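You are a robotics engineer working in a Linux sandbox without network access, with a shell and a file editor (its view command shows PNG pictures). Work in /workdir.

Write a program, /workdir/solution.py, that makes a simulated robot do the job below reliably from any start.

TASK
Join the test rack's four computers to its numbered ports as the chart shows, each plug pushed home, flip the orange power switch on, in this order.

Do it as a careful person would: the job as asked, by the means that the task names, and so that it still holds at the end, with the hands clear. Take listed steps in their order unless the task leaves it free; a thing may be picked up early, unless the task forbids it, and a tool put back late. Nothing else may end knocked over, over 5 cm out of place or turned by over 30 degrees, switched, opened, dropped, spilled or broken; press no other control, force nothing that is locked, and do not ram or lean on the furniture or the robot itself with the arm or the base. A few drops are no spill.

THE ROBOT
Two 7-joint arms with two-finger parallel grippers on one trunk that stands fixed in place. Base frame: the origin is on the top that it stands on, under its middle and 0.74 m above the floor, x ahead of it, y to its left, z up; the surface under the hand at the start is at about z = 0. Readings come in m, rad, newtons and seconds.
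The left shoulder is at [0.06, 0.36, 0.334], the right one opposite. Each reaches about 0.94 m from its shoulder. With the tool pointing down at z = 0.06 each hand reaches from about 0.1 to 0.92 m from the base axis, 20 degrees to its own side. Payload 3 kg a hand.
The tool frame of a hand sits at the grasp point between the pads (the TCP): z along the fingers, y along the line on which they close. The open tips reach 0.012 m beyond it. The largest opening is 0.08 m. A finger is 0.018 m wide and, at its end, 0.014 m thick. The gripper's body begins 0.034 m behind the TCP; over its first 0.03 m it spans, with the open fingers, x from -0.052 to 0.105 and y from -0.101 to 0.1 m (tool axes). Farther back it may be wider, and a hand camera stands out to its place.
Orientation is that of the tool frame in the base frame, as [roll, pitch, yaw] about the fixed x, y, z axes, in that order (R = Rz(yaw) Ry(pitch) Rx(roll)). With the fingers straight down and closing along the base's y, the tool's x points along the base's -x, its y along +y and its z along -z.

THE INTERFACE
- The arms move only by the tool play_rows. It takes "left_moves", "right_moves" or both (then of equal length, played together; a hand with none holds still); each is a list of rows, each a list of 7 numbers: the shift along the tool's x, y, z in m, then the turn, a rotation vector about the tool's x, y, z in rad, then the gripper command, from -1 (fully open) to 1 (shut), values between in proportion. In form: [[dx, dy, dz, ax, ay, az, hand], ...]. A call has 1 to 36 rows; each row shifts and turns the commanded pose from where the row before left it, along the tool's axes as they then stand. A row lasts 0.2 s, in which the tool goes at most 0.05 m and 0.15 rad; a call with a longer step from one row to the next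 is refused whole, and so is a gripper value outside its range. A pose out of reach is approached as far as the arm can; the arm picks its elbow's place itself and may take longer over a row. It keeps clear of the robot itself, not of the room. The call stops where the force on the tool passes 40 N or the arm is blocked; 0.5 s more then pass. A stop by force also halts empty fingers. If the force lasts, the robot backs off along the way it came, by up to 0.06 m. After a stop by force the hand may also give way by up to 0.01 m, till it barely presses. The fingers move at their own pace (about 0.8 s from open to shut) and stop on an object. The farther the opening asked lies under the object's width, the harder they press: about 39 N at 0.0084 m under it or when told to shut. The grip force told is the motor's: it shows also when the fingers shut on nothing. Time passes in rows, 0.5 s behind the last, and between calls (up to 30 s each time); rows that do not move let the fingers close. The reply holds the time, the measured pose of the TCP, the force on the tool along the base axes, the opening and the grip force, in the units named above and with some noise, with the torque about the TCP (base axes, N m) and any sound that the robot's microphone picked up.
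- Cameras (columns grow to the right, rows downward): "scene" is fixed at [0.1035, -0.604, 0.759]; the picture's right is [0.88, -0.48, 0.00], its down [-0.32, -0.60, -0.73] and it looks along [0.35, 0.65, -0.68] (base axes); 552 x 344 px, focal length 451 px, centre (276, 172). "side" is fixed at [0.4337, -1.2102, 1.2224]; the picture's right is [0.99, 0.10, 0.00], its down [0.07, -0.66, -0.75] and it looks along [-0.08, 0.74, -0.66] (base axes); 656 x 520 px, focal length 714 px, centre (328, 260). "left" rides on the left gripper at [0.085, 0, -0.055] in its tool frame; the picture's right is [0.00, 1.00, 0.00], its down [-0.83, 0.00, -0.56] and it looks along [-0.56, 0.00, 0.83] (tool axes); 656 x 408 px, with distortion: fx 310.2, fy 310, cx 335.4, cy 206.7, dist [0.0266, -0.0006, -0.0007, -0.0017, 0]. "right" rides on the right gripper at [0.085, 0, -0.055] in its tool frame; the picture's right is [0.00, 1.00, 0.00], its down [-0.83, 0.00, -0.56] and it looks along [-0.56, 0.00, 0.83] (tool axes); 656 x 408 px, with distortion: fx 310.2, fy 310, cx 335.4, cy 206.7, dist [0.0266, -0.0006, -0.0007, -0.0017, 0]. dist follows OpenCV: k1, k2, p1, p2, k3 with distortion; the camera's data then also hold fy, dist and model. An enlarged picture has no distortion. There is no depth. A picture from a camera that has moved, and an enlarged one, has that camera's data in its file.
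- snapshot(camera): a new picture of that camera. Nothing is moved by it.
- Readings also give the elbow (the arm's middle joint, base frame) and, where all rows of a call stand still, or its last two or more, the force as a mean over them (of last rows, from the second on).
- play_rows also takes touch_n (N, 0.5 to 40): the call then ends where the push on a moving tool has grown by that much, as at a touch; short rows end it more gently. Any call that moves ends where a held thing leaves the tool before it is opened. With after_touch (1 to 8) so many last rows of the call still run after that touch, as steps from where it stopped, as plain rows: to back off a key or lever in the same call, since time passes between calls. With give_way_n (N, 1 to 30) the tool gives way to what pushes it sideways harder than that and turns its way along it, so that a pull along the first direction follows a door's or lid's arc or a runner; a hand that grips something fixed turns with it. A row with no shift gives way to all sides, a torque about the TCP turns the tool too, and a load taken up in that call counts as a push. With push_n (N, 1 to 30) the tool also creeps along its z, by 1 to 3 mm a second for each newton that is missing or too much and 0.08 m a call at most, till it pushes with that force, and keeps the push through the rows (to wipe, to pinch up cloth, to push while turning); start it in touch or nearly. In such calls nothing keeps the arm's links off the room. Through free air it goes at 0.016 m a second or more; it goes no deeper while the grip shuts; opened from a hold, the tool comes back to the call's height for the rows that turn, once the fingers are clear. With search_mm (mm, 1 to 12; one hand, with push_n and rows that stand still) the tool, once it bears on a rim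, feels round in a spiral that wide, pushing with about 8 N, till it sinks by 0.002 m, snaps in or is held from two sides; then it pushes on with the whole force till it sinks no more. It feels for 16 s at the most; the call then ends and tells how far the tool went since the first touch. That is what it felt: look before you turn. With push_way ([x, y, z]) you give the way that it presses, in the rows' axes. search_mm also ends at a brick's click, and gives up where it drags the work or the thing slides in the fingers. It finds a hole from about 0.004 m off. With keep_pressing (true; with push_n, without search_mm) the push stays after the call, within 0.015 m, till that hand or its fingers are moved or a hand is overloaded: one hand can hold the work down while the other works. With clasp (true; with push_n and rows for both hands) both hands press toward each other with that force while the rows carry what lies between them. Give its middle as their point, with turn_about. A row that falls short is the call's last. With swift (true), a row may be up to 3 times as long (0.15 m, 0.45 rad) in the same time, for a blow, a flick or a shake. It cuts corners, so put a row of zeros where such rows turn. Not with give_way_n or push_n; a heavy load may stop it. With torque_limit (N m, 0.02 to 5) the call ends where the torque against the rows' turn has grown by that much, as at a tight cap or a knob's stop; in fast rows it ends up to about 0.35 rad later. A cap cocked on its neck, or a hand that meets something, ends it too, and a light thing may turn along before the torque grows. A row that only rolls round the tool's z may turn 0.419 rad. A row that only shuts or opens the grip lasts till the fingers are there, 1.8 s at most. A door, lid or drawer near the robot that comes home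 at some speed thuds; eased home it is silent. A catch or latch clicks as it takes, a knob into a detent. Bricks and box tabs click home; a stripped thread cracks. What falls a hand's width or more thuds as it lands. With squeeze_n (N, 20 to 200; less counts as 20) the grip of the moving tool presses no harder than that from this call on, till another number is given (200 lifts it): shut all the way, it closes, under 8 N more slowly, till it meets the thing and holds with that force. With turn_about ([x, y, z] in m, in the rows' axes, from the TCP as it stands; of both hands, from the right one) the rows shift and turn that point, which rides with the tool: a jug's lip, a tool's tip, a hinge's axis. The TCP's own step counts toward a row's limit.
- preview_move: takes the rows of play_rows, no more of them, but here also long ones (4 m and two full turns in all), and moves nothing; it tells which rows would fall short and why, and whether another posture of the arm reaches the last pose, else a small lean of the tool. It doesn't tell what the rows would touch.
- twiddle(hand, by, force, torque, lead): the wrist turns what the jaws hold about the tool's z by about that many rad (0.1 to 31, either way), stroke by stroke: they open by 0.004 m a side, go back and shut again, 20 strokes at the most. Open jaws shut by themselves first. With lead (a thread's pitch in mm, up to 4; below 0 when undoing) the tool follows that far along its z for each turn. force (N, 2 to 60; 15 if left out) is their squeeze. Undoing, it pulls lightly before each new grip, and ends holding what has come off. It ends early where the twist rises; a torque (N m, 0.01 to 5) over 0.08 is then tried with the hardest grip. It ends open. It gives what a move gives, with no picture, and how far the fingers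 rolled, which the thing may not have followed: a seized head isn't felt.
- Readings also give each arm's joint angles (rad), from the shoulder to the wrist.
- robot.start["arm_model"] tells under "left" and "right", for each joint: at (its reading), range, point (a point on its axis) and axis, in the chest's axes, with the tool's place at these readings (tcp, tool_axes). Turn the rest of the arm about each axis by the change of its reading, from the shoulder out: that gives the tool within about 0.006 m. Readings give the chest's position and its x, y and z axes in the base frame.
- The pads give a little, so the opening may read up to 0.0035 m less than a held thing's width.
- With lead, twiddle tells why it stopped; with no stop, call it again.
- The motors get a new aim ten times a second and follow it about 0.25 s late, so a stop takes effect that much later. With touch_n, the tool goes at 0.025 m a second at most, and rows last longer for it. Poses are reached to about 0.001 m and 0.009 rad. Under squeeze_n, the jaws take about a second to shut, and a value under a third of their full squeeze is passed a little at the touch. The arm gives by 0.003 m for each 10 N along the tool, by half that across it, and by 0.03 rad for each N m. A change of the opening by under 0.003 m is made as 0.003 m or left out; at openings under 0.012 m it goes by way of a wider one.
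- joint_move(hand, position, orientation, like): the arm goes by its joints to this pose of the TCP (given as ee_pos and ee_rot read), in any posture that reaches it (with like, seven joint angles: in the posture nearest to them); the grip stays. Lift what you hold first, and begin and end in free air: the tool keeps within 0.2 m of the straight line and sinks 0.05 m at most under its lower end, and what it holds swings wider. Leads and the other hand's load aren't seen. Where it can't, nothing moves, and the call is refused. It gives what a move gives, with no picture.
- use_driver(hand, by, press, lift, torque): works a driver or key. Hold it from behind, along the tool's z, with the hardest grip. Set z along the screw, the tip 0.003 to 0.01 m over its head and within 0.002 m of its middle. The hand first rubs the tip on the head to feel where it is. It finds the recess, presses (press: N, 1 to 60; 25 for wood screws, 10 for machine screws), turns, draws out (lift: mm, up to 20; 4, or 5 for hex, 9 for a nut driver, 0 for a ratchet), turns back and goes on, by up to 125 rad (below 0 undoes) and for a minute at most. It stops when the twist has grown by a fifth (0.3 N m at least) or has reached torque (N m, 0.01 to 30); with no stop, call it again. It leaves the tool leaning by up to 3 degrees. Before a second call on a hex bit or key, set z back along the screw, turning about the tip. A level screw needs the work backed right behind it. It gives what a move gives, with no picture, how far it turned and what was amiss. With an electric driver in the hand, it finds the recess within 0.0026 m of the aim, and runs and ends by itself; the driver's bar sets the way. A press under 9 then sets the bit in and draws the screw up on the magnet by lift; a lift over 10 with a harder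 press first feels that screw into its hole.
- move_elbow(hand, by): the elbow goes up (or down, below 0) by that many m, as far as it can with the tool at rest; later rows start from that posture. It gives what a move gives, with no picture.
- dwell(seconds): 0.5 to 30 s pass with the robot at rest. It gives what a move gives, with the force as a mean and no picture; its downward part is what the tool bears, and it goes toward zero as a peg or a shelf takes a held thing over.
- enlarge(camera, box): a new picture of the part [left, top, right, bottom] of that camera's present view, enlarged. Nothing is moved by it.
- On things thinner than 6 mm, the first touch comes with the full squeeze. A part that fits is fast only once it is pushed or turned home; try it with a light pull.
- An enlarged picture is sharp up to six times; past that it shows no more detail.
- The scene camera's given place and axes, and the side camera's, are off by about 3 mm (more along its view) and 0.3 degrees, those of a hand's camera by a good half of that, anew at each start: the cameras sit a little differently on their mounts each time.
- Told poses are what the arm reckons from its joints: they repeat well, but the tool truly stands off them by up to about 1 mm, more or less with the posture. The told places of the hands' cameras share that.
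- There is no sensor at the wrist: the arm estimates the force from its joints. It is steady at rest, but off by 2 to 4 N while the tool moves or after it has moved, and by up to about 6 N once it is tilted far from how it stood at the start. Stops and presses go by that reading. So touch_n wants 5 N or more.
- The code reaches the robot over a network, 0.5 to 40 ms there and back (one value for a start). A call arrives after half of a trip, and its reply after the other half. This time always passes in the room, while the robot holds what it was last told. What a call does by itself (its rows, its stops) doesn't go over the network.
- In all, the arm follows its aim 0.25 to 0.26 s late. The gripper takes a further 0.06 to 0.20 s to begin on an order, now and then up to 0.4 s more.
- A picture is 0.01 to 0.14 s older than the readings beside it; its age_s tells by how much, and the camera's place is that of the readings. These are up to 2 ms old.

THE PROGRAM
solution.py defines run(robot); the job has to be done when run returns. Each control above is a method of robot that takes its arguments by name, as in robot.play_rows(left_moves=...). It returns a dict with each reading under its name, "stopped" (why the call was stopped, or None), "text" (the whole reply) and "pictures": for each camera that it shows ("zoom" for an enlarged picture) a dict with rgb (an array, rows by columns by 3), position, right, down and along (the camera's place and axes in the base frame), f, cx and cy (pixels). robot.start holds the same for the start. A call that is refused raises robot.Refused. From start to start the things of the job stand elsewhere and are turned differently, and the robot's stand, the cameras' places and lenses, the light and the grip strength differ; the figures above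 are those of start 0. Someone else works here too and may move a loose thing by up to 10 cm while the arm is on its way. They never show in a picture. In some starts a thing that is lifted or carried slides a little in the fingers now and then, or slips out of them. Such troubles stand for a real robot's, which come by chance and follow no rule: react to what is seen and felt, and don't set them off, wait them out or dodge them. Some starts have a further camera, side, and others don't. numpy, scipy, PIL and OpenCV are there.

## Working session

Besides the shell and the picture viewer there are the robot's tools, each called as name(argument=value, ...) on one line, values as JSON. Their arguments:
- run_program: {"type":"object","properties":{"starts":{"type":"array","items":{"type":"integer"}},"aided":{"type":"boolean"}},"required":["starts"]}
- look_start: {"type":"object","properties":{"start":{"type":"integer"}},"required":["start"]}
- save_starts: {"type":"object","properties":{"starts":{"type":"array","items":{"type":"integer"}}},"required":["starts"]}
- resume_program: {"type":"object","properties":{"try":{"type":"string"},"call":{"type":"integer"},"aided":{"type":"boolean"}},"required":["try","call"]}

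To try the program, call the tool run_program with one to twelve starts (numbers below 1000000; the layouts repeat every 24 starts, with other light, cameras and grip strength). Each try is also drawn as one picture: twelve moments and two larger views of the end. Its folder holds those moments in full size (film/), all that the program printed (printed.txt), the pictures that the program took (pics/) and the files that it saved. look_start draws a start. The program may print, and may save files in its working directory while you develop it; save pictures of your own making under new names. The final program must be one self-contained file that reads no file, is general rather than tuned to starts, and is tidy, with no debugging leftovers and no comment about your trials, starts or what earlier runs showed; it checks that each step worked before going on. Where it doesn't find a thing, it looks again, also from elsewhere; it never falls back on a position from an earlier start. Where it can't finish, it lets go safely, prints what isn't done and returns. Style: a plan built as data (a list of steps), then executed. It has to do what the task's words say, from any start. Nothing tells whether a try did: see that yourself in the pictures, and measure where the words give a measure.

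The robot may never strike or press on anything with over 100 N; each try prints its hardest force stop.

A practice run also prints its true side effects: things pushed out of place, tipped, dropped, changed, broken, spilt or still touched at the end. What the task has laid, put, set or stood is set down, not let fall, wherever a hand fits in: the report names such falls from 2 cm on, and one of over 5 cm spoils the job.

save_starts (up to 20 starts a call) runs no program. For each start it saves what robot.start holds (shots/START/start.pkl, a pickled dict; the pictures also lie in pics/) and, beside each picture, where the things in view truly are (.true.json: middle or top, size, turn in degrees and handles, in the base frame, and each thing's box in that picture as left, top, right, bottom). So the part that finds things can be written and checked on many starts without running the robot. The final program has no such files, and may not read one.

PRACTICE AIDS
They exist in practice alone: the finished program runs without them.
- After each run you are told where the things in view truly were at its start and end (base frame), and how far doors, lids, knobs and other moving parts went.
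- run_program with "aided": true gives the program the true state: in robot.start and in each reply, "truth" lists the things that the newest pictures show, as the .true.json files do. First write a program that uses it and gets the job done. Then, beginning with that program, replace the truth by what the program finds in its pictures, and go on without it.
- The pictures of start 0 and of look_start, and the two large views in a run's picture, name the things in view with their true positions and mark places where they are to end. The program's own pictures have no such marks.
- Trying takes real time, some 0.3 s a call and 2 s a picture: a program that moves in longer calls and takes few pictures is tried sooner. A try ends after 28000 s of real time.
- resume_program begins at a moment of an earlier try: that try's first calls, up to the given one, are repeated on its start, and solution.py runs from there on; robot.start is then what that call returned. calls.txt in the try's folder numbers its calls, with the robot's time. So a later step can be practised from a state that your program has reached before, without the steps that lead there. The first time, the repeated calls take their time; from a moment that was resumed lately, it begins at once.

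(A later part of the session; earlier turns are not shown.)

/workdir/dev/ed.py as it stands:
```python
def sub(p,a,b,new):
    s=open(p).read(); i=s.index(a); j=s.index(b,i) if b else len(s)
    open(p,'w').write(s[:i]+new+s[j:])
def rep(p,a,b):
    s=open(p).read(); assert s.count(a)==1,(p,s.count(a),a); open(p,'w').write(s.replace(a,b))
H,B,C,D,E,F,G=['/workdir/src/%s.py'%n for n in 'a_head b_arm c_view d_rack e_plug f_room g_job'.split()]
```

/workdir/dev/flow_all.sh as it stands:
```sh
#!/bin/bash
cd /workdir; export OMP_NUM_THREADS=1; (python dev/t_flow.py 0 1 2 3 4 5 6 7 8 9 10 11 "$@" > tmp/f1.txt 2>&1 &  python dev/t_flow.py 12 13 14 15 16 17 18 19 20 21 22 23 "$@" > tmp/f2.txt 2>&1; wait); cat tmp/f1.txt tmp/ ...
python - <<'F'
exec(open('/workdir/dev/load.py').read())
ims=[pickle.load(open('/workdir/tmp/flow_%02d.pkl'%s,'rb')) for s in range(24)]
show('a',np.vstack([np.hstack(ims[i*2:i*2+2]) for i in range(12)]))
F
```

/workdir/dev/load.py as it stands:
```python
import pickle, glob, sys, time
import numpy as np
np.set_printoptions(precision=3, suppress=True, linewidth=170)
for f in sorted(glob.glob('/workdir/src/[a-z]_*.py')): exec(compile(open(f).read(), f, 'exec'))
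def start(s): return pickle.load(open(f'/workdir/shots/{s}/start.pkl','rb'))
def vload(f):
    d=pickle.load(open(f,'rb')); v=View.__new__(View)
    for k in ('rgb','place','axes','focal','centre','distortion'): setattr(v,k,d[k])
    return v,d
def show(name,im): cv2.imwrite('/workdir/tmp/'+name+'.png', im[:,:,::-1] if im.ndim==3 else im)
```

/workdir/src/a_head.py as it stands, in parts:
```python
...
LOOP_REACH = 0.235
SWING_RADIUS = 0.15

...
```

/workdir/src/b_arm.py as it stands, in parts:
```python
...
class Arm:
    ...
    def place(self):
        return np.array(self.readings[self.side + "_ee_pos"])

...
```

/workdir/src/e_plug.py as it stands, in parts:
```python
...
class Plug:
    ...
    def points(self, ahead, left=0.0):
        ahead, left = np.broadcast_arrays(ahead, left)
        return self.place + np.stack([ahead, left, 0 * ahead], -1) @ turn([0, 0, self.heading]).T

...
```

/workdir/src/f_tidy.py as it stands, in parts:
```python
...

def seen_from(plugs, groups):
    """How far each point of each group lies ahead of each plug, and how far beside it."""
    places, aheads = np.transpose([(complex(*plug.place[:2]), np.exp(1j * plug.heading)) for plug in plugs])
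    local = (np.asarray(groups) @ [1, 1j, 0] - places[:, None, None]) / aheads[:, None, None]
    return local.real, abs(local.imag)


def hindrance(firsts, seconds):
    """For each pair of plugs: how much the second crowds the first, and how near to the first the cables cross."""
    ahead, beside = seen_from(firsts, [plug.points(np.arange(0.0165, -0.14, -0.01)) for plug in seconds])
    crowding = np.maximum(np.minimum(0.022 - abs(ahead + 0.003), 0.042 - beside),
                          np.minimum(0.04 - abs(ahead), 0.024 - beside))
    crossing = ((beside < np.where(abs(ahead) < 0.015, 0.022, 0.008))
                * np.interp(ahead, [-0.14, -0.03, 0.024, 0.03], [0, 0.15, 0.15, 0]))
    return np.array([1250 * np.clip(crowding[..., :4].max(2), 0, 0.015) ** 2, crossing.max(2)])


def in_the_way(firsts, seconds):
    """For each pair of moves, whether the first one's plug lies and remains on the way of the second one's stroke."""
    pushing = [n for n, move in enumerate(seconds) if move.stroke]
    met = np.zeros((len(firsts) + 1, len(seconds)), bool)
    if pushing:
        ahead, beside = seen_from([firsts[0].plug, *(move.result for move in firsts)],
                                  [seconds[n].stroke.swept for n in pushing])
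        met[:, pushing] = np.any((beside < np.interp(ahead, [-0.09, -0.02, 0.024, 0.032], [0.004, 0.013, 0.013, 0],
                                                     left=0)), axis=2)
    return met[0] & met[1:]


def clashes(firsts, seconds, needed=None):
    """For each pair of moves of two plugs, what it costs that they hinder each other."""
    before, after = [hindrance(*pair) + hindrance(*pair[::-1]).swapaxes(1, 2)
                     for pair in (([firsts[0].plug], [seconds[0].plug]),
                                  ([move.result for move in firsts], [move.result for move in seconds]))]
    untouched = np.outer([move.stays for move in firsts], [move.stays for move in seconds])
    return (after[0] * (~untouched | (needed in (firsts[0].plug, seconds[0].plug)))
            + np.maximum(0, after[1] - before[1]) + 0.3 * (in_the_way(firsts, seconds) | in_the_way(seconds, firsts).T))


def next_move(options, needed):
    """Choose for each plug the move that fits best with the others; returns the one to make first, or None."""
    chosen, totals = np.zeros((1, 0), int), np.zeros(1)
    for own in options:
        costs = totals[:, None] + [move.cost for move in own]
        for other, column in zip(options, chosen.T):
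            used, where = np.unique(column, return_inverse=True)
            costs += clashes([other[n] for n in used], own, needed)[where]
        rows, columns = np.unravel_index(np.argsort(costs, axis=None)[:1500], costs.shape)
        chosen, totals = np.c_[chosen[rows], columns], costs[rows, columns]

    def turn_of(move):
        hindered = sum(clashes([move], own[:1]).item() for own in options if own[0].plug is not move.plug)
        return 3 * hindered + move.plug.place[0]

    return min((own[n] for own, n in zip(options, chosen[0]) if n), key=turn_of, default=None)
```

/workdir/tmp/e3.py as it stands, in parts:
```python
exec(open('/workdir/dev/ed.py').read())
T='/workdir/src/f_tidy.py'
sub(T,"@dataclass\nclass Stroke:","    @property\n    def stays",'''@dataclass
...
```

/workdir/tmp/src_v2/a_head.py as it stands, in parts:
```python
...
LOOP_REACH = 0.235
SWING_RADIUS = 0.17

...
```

View /workdir/tmp/a.png

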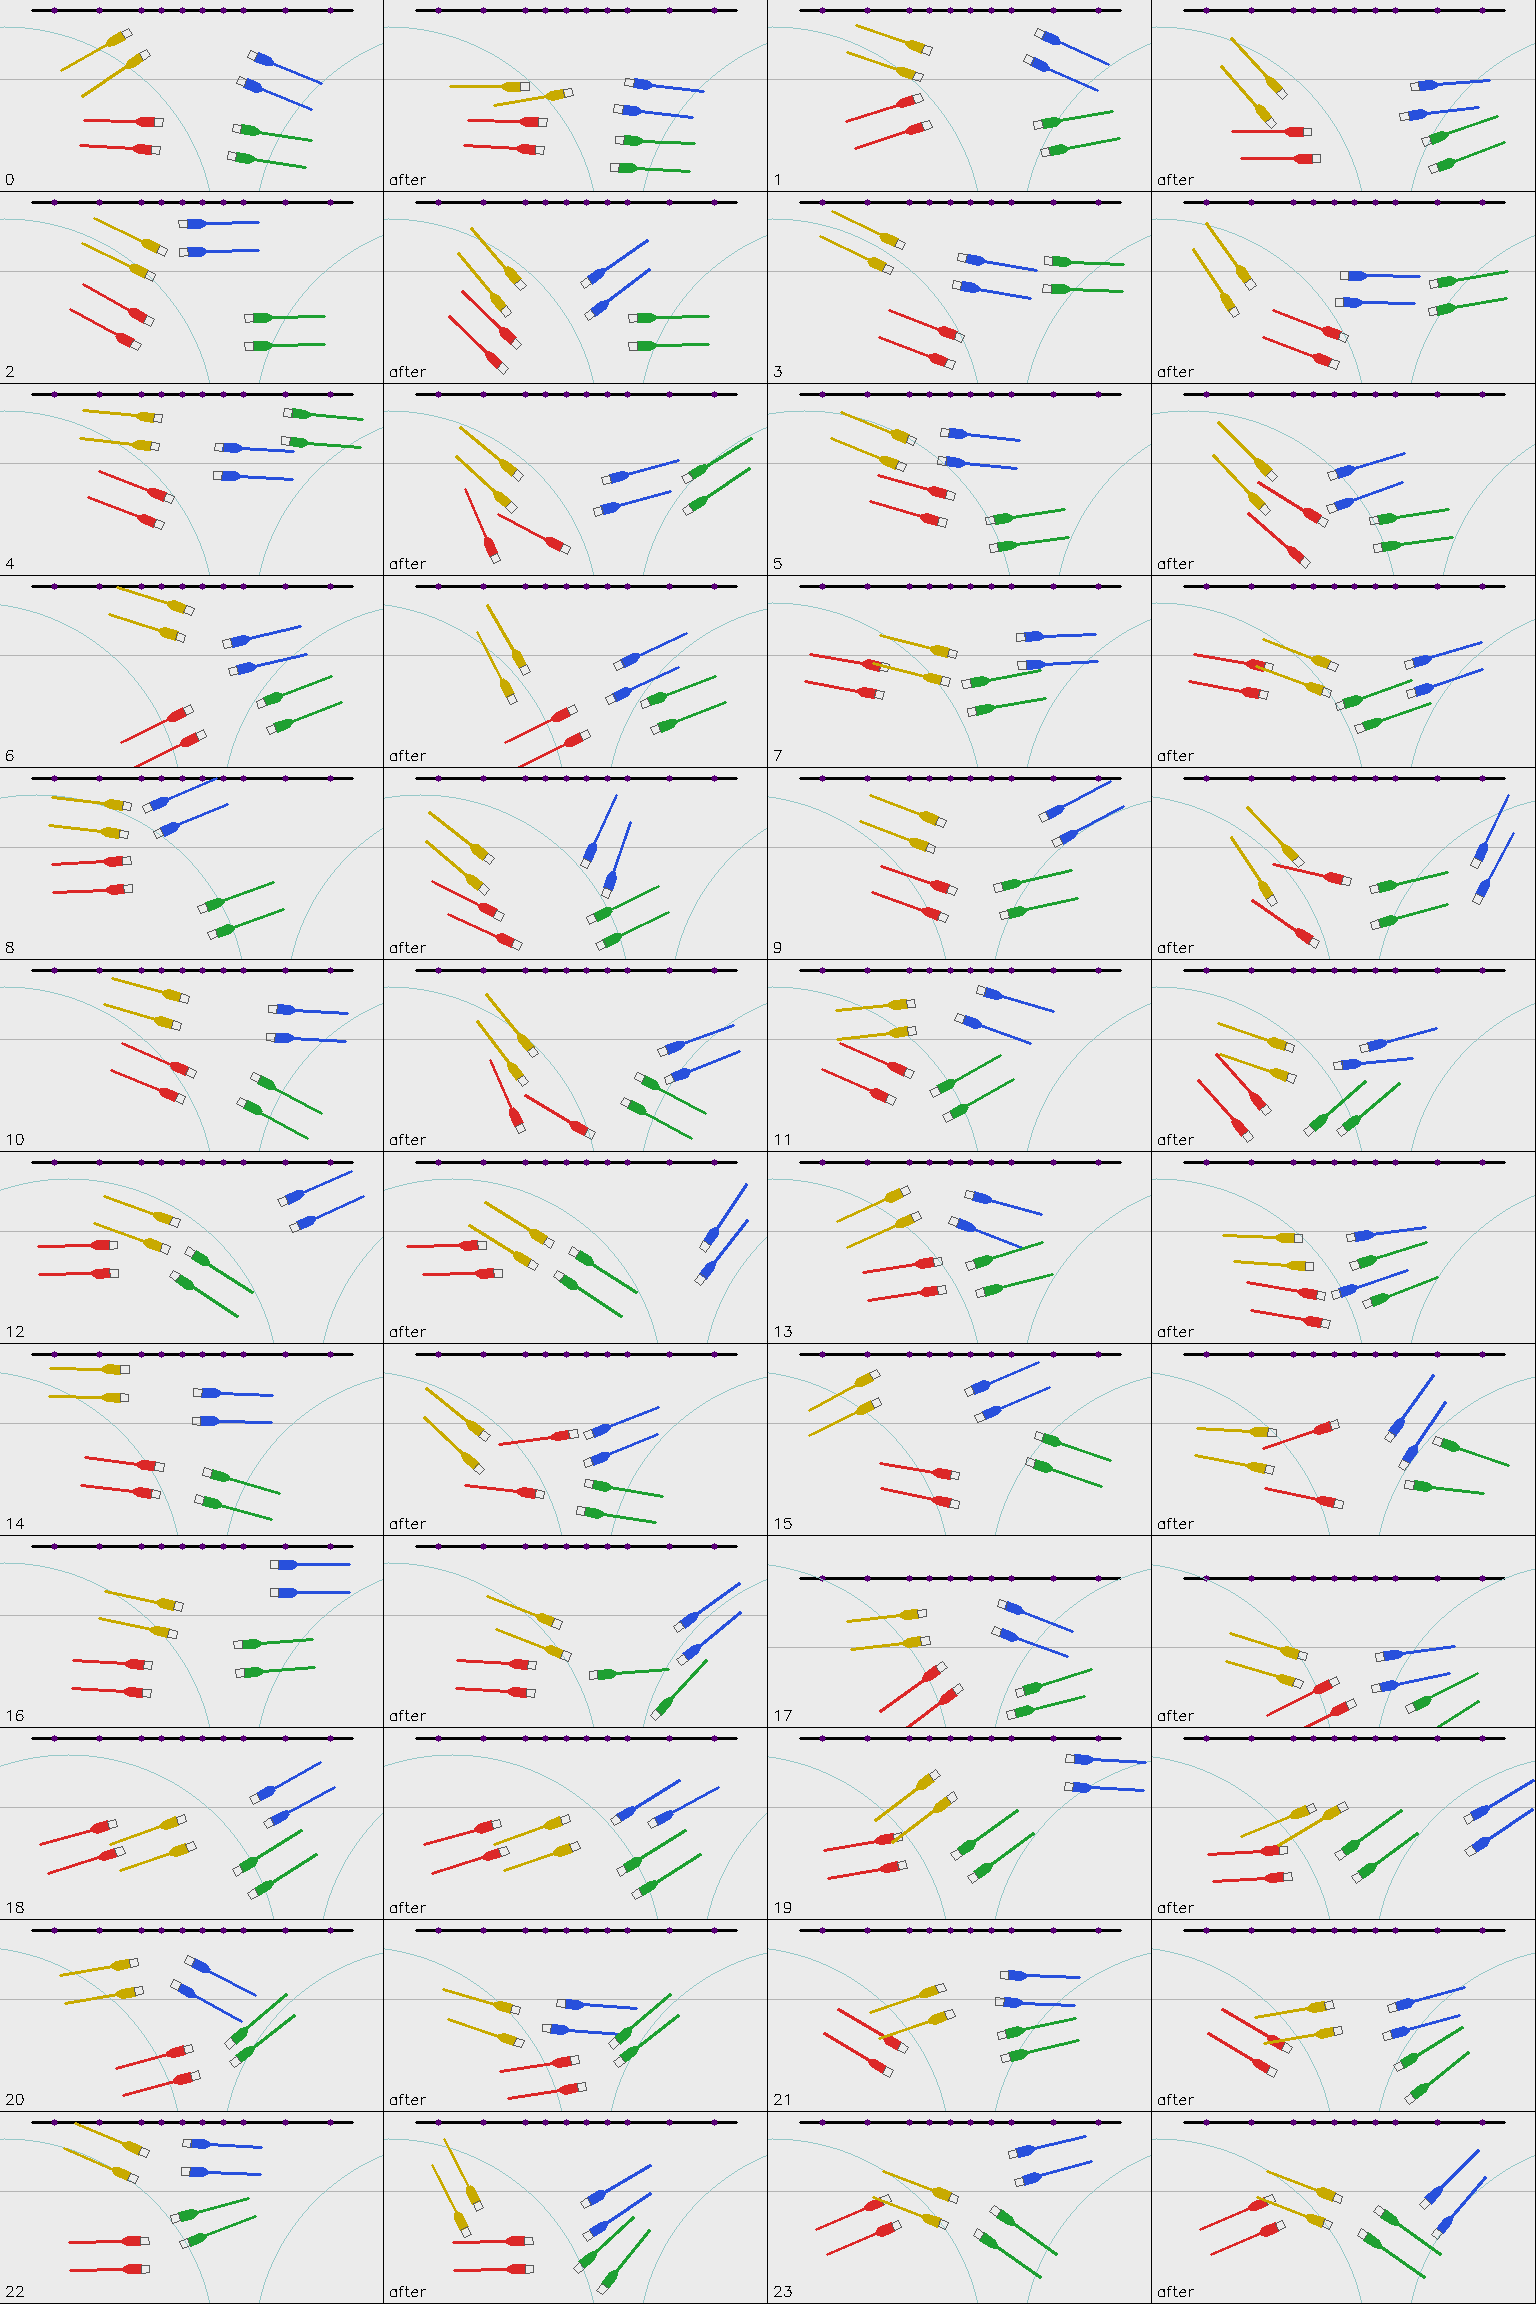

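```bash
cd /workdir; cat > tmp/e4.py <<'E'
exec(open('/workdir/dev/ed.py').read())
T='/workdir/src/f_tidy.py'
rep(H,"SWING_RADIUS = 0.15","SWING_RADIUS = 0.17")
sub(T,"def seen_from(","def next_move(",'''def seen_from(plugs, groups):
    """How far each point of each group lies ahead of each plug, and how far to its left."""
    places, aheads = np.transpose([(complex(*plug.place[:2]), np.exp(1j * plug.heading)) for plug in plugs])
    local = (np.asarray(groups) @ [1, 1j, 0] - places[:, None, None]) / aheads[:, None, None]
    return local.real, local.imag


def relations(firsts, seconds):
    """For each pair of plugs: how much the second crowds the first, how near to the first the cables cross,
    and how far the second lies to the first one's left."""
    ahead, left = seen_from(firsts, [plug.points(np.arange(0.0165, -0.14, -0.01)) for plug in seconds])
    crowding = np.maximum(np.minimum(0.022 - abs(ahead + 0.003), 0.042 - abs(left)),
                          np.minimum(0.04 - abs(ahead), 0.024 - abs(left)))
    crossing = ((abs(left) < np.where(abs(ahead) < 0.015, 0.022, 0.008))
                * np.interp(ahead, [-0.14, -0.03, 0.024, 0.03], [0, 0.15, 0.15, 0]))
    return np.array([1250 * np.clip(crowding[..., :4].max(2), 0, 0.015) ** 2, crossing.max(2), left[..., 2]])


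def in_the_way(firsts, seconds):
    """For each pair of moves, whether the first one's plug lies and remains on the way of the second one's stroke."""
    pushing = [n for n, move in enumerate(seconds) if move.stroke]
    met = np.zeros((len(firsts) + 1, len(seconds)), bool)
    if pushing:
        ahead, left = seen_from([firsts[0].plug, *(move.result for move in firsts)],
                                [seconds[n].stroke.swept for n in pushing])
        half = np.interp(ahead, [-0.09, -0.02, 0.024, 0.032], [0.004, 0.013, 0.013, 0], left=0)
        met[:, pushing] = np.any(abs(left) < half, axis=2)
    return met[0] & met[1:]


def clashes(firsts, seconds, needed=None):
    """For each pair of moves of two plugs, what it costs that they hinder each other or change places."""
    first, second = firsts[0].plug, seconds[0].plug
    results = [move.result for move in firsts], [move.result for move in seconds]
    (_, crossed, order), (crowding, crossing, new_order) = [
        relations(*pair) + (relations(*pair[::-1]).T * [1, 1, -1]).transpose(2, 0, 1)
        for pair in (([first], [second]), results)]
    untouched = np.outer([move.stays for move in firsts], [move.stays for move in seconds])
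    alongside = np.cos(first.heading - second.heading) > 0
    return (crowding * (~untouched | (needed in (first, second))) + np.maximum(0, crossing - crossed)
            + (0.6 if first.colour == second.colour else 0.2) * alongside * (order * new_order < 0)
            + 0.3 * (in_the_way(firsts, seconds) | in_the_way(seconds, firsts).T))


''')
E
python tmp/e4.py; dev/flow_all.sh
```

```text
0 ok | (g s16) (g s16) (b s40) [b s40] (yr s-68 a24) [y s-77] | yr b g rr (r s-32) yr b g rr calls 242 32s
1 ok | (gL s24) (r s-48) (g s24) (r s-48) (y s-79) [b s80] [y s-74] [b s75] | yr b g rr yr b g rr calls 257 41s
2 ok | (r s-40) (r s-32) [y s-60] [b s94] [y s-60] [b s87] | yr b g rr yr (g s24) b g rr calls 239 41s
3 ok | (r s-21 a-36) (r s-24) (b s40) (b s-0 a24) (g s24) [b s39] (b s0 a24) [g s25] [y s-80] [y s-74] | yr b g rr yr (g s0 a-36) b g rr calls 292 48s
4 ok | (r s-76 a-12) (r s-71) (b s117 a46) [b s33] (b s64 a47) [y s-91] [y s-87] [g s94] [g^ s12] [g s73] | yr b g rr yr b g rr calls 271 48s
5 ok | (r s-69 a-12) (r s-48) [b s53] [b s53] (y s-71) [y s-60] | yr b g rr nocarry (r s8 a12) yr b g rr calls 244 49s
6 ok | (b s34 a24) [b s32] [y s-105] [y s-101] | yr b g rr yr (gL s16) b gLr rr calls 228 34s
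7 ok | (g s64) (y s-16) (g s66 a12) (g s0 a60) (b s40) [y s-18] [b s39] | yr (r s0 a-12) b g rr (r s-56) yr b g rr calls 270 47s
8 ok | (g s16) (g s16) nocarry (rr s-68 a24) (r s-79) [b s102] (b s8 a-12) [b s102] [y s-87] [y s-80] | yr b g rr nocarry (rr s-0 a24) yr b g rr calls 279 60s
9 ok | (r s-54 a-12) (gL s57 a-35) (r s-56) (g s77 a23) (y s-64) [y s-64] (bL s90 a12) [bL s87] | yr b g rr yr b gLr rr calls 276 50s
10 ok | (r s-95 a-23) (r s-95) (b s52 a-24) [y s-94] [b s53] [y s-90] | yr b g rr (r s-8 a-12) yr (g s24) b g rr calls 259 45s
11 ok | (g s32) (r s-56) (g s32) (g s-0 a48) (r s-64) [b s67] [b s80] [y s-67] [y s-62] | yr b g rr yr b g rr calls 266 47s
12 ok | nocarry (y s-0 a-36) (y s-25 a12) [b s73] [b s75] | yr b g rr nocarry nocarry nocarry nocarry nocarry (rr s64 a-35) yr b g rr calls 221 37s
13 ok | (r s-40) (g s40) (r s-40) (g s40) [y s-67] (b s43 a24) [b s60] [y s-67] | yr b g rr yr b g rr calls 251 36s
14 ok | (g s16) (r s-50 a-36) (g s16) (r s-56) [y s-103] [b s60] [b s60] [y^ s-13] [y s-87] | yr b g rr yr b g rr calls 259 39s
   !! line unreachable right [ 0.169 -0.105  0.074]
15 ok | (r s-36 a-36) (gL s24) (g s0 a-12) (r s-40) [b s82] (yr s-82 a12) [b s80] [y s-84] | yr b g rr yr (gL s48) b g rr calls 278 49s
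16 ok | (g s71 a-35) (g s79) (y s-26 a24) [y s-26] [b s96] [b^ s12] [b s80] | yr b g rr (r s-24) yr b g rr calls 252 36s
17 ok | (gL s46 a-12) (rr s-24) (gL s32) (rr s-24) (y s-61 a-12) [b s74] [y s-60] [b s74] | yr b gLr rr yr b gLr rr calls 274 54s
18 ok | (b s9 a48) | yr b g rr (rr s74 a-23) yr (g s16) b g rr calls 201 28s
19 ok | (g s40) (r s-16) [r s-18] (g s24) (g s95 a-23) (g s106 a11) (yr s-56) [y s-54] [bL s94] [bL s87] | y b g rr (r s-32) yr bLr gL rr calls 300 56s
20 ok | [y s-67] [y s-67] (b s51 a24) [b s62] | yr b [g s-39] g rr (b s0 a-12) yr (g s-9 a24) b g rr calls 236 35s
21 ok | (gL s64) (g s48) (b s48) (y s-24) [b s46] [y s-25] | yr b g rr (r s-24) yr b g rr calls 252 41s
22 ok | (r s0 a-24) (g s71) (g s66 a12) [y s-100] [b s88] [y s-97] [b s87] | yr b g rr (r s-16) yr b g rr calls 249 36s
23 ok | (g s0 a-24) [b s81] [b s80] | yr b g rr (r s-87) yr b g rr calls 204 27s
```

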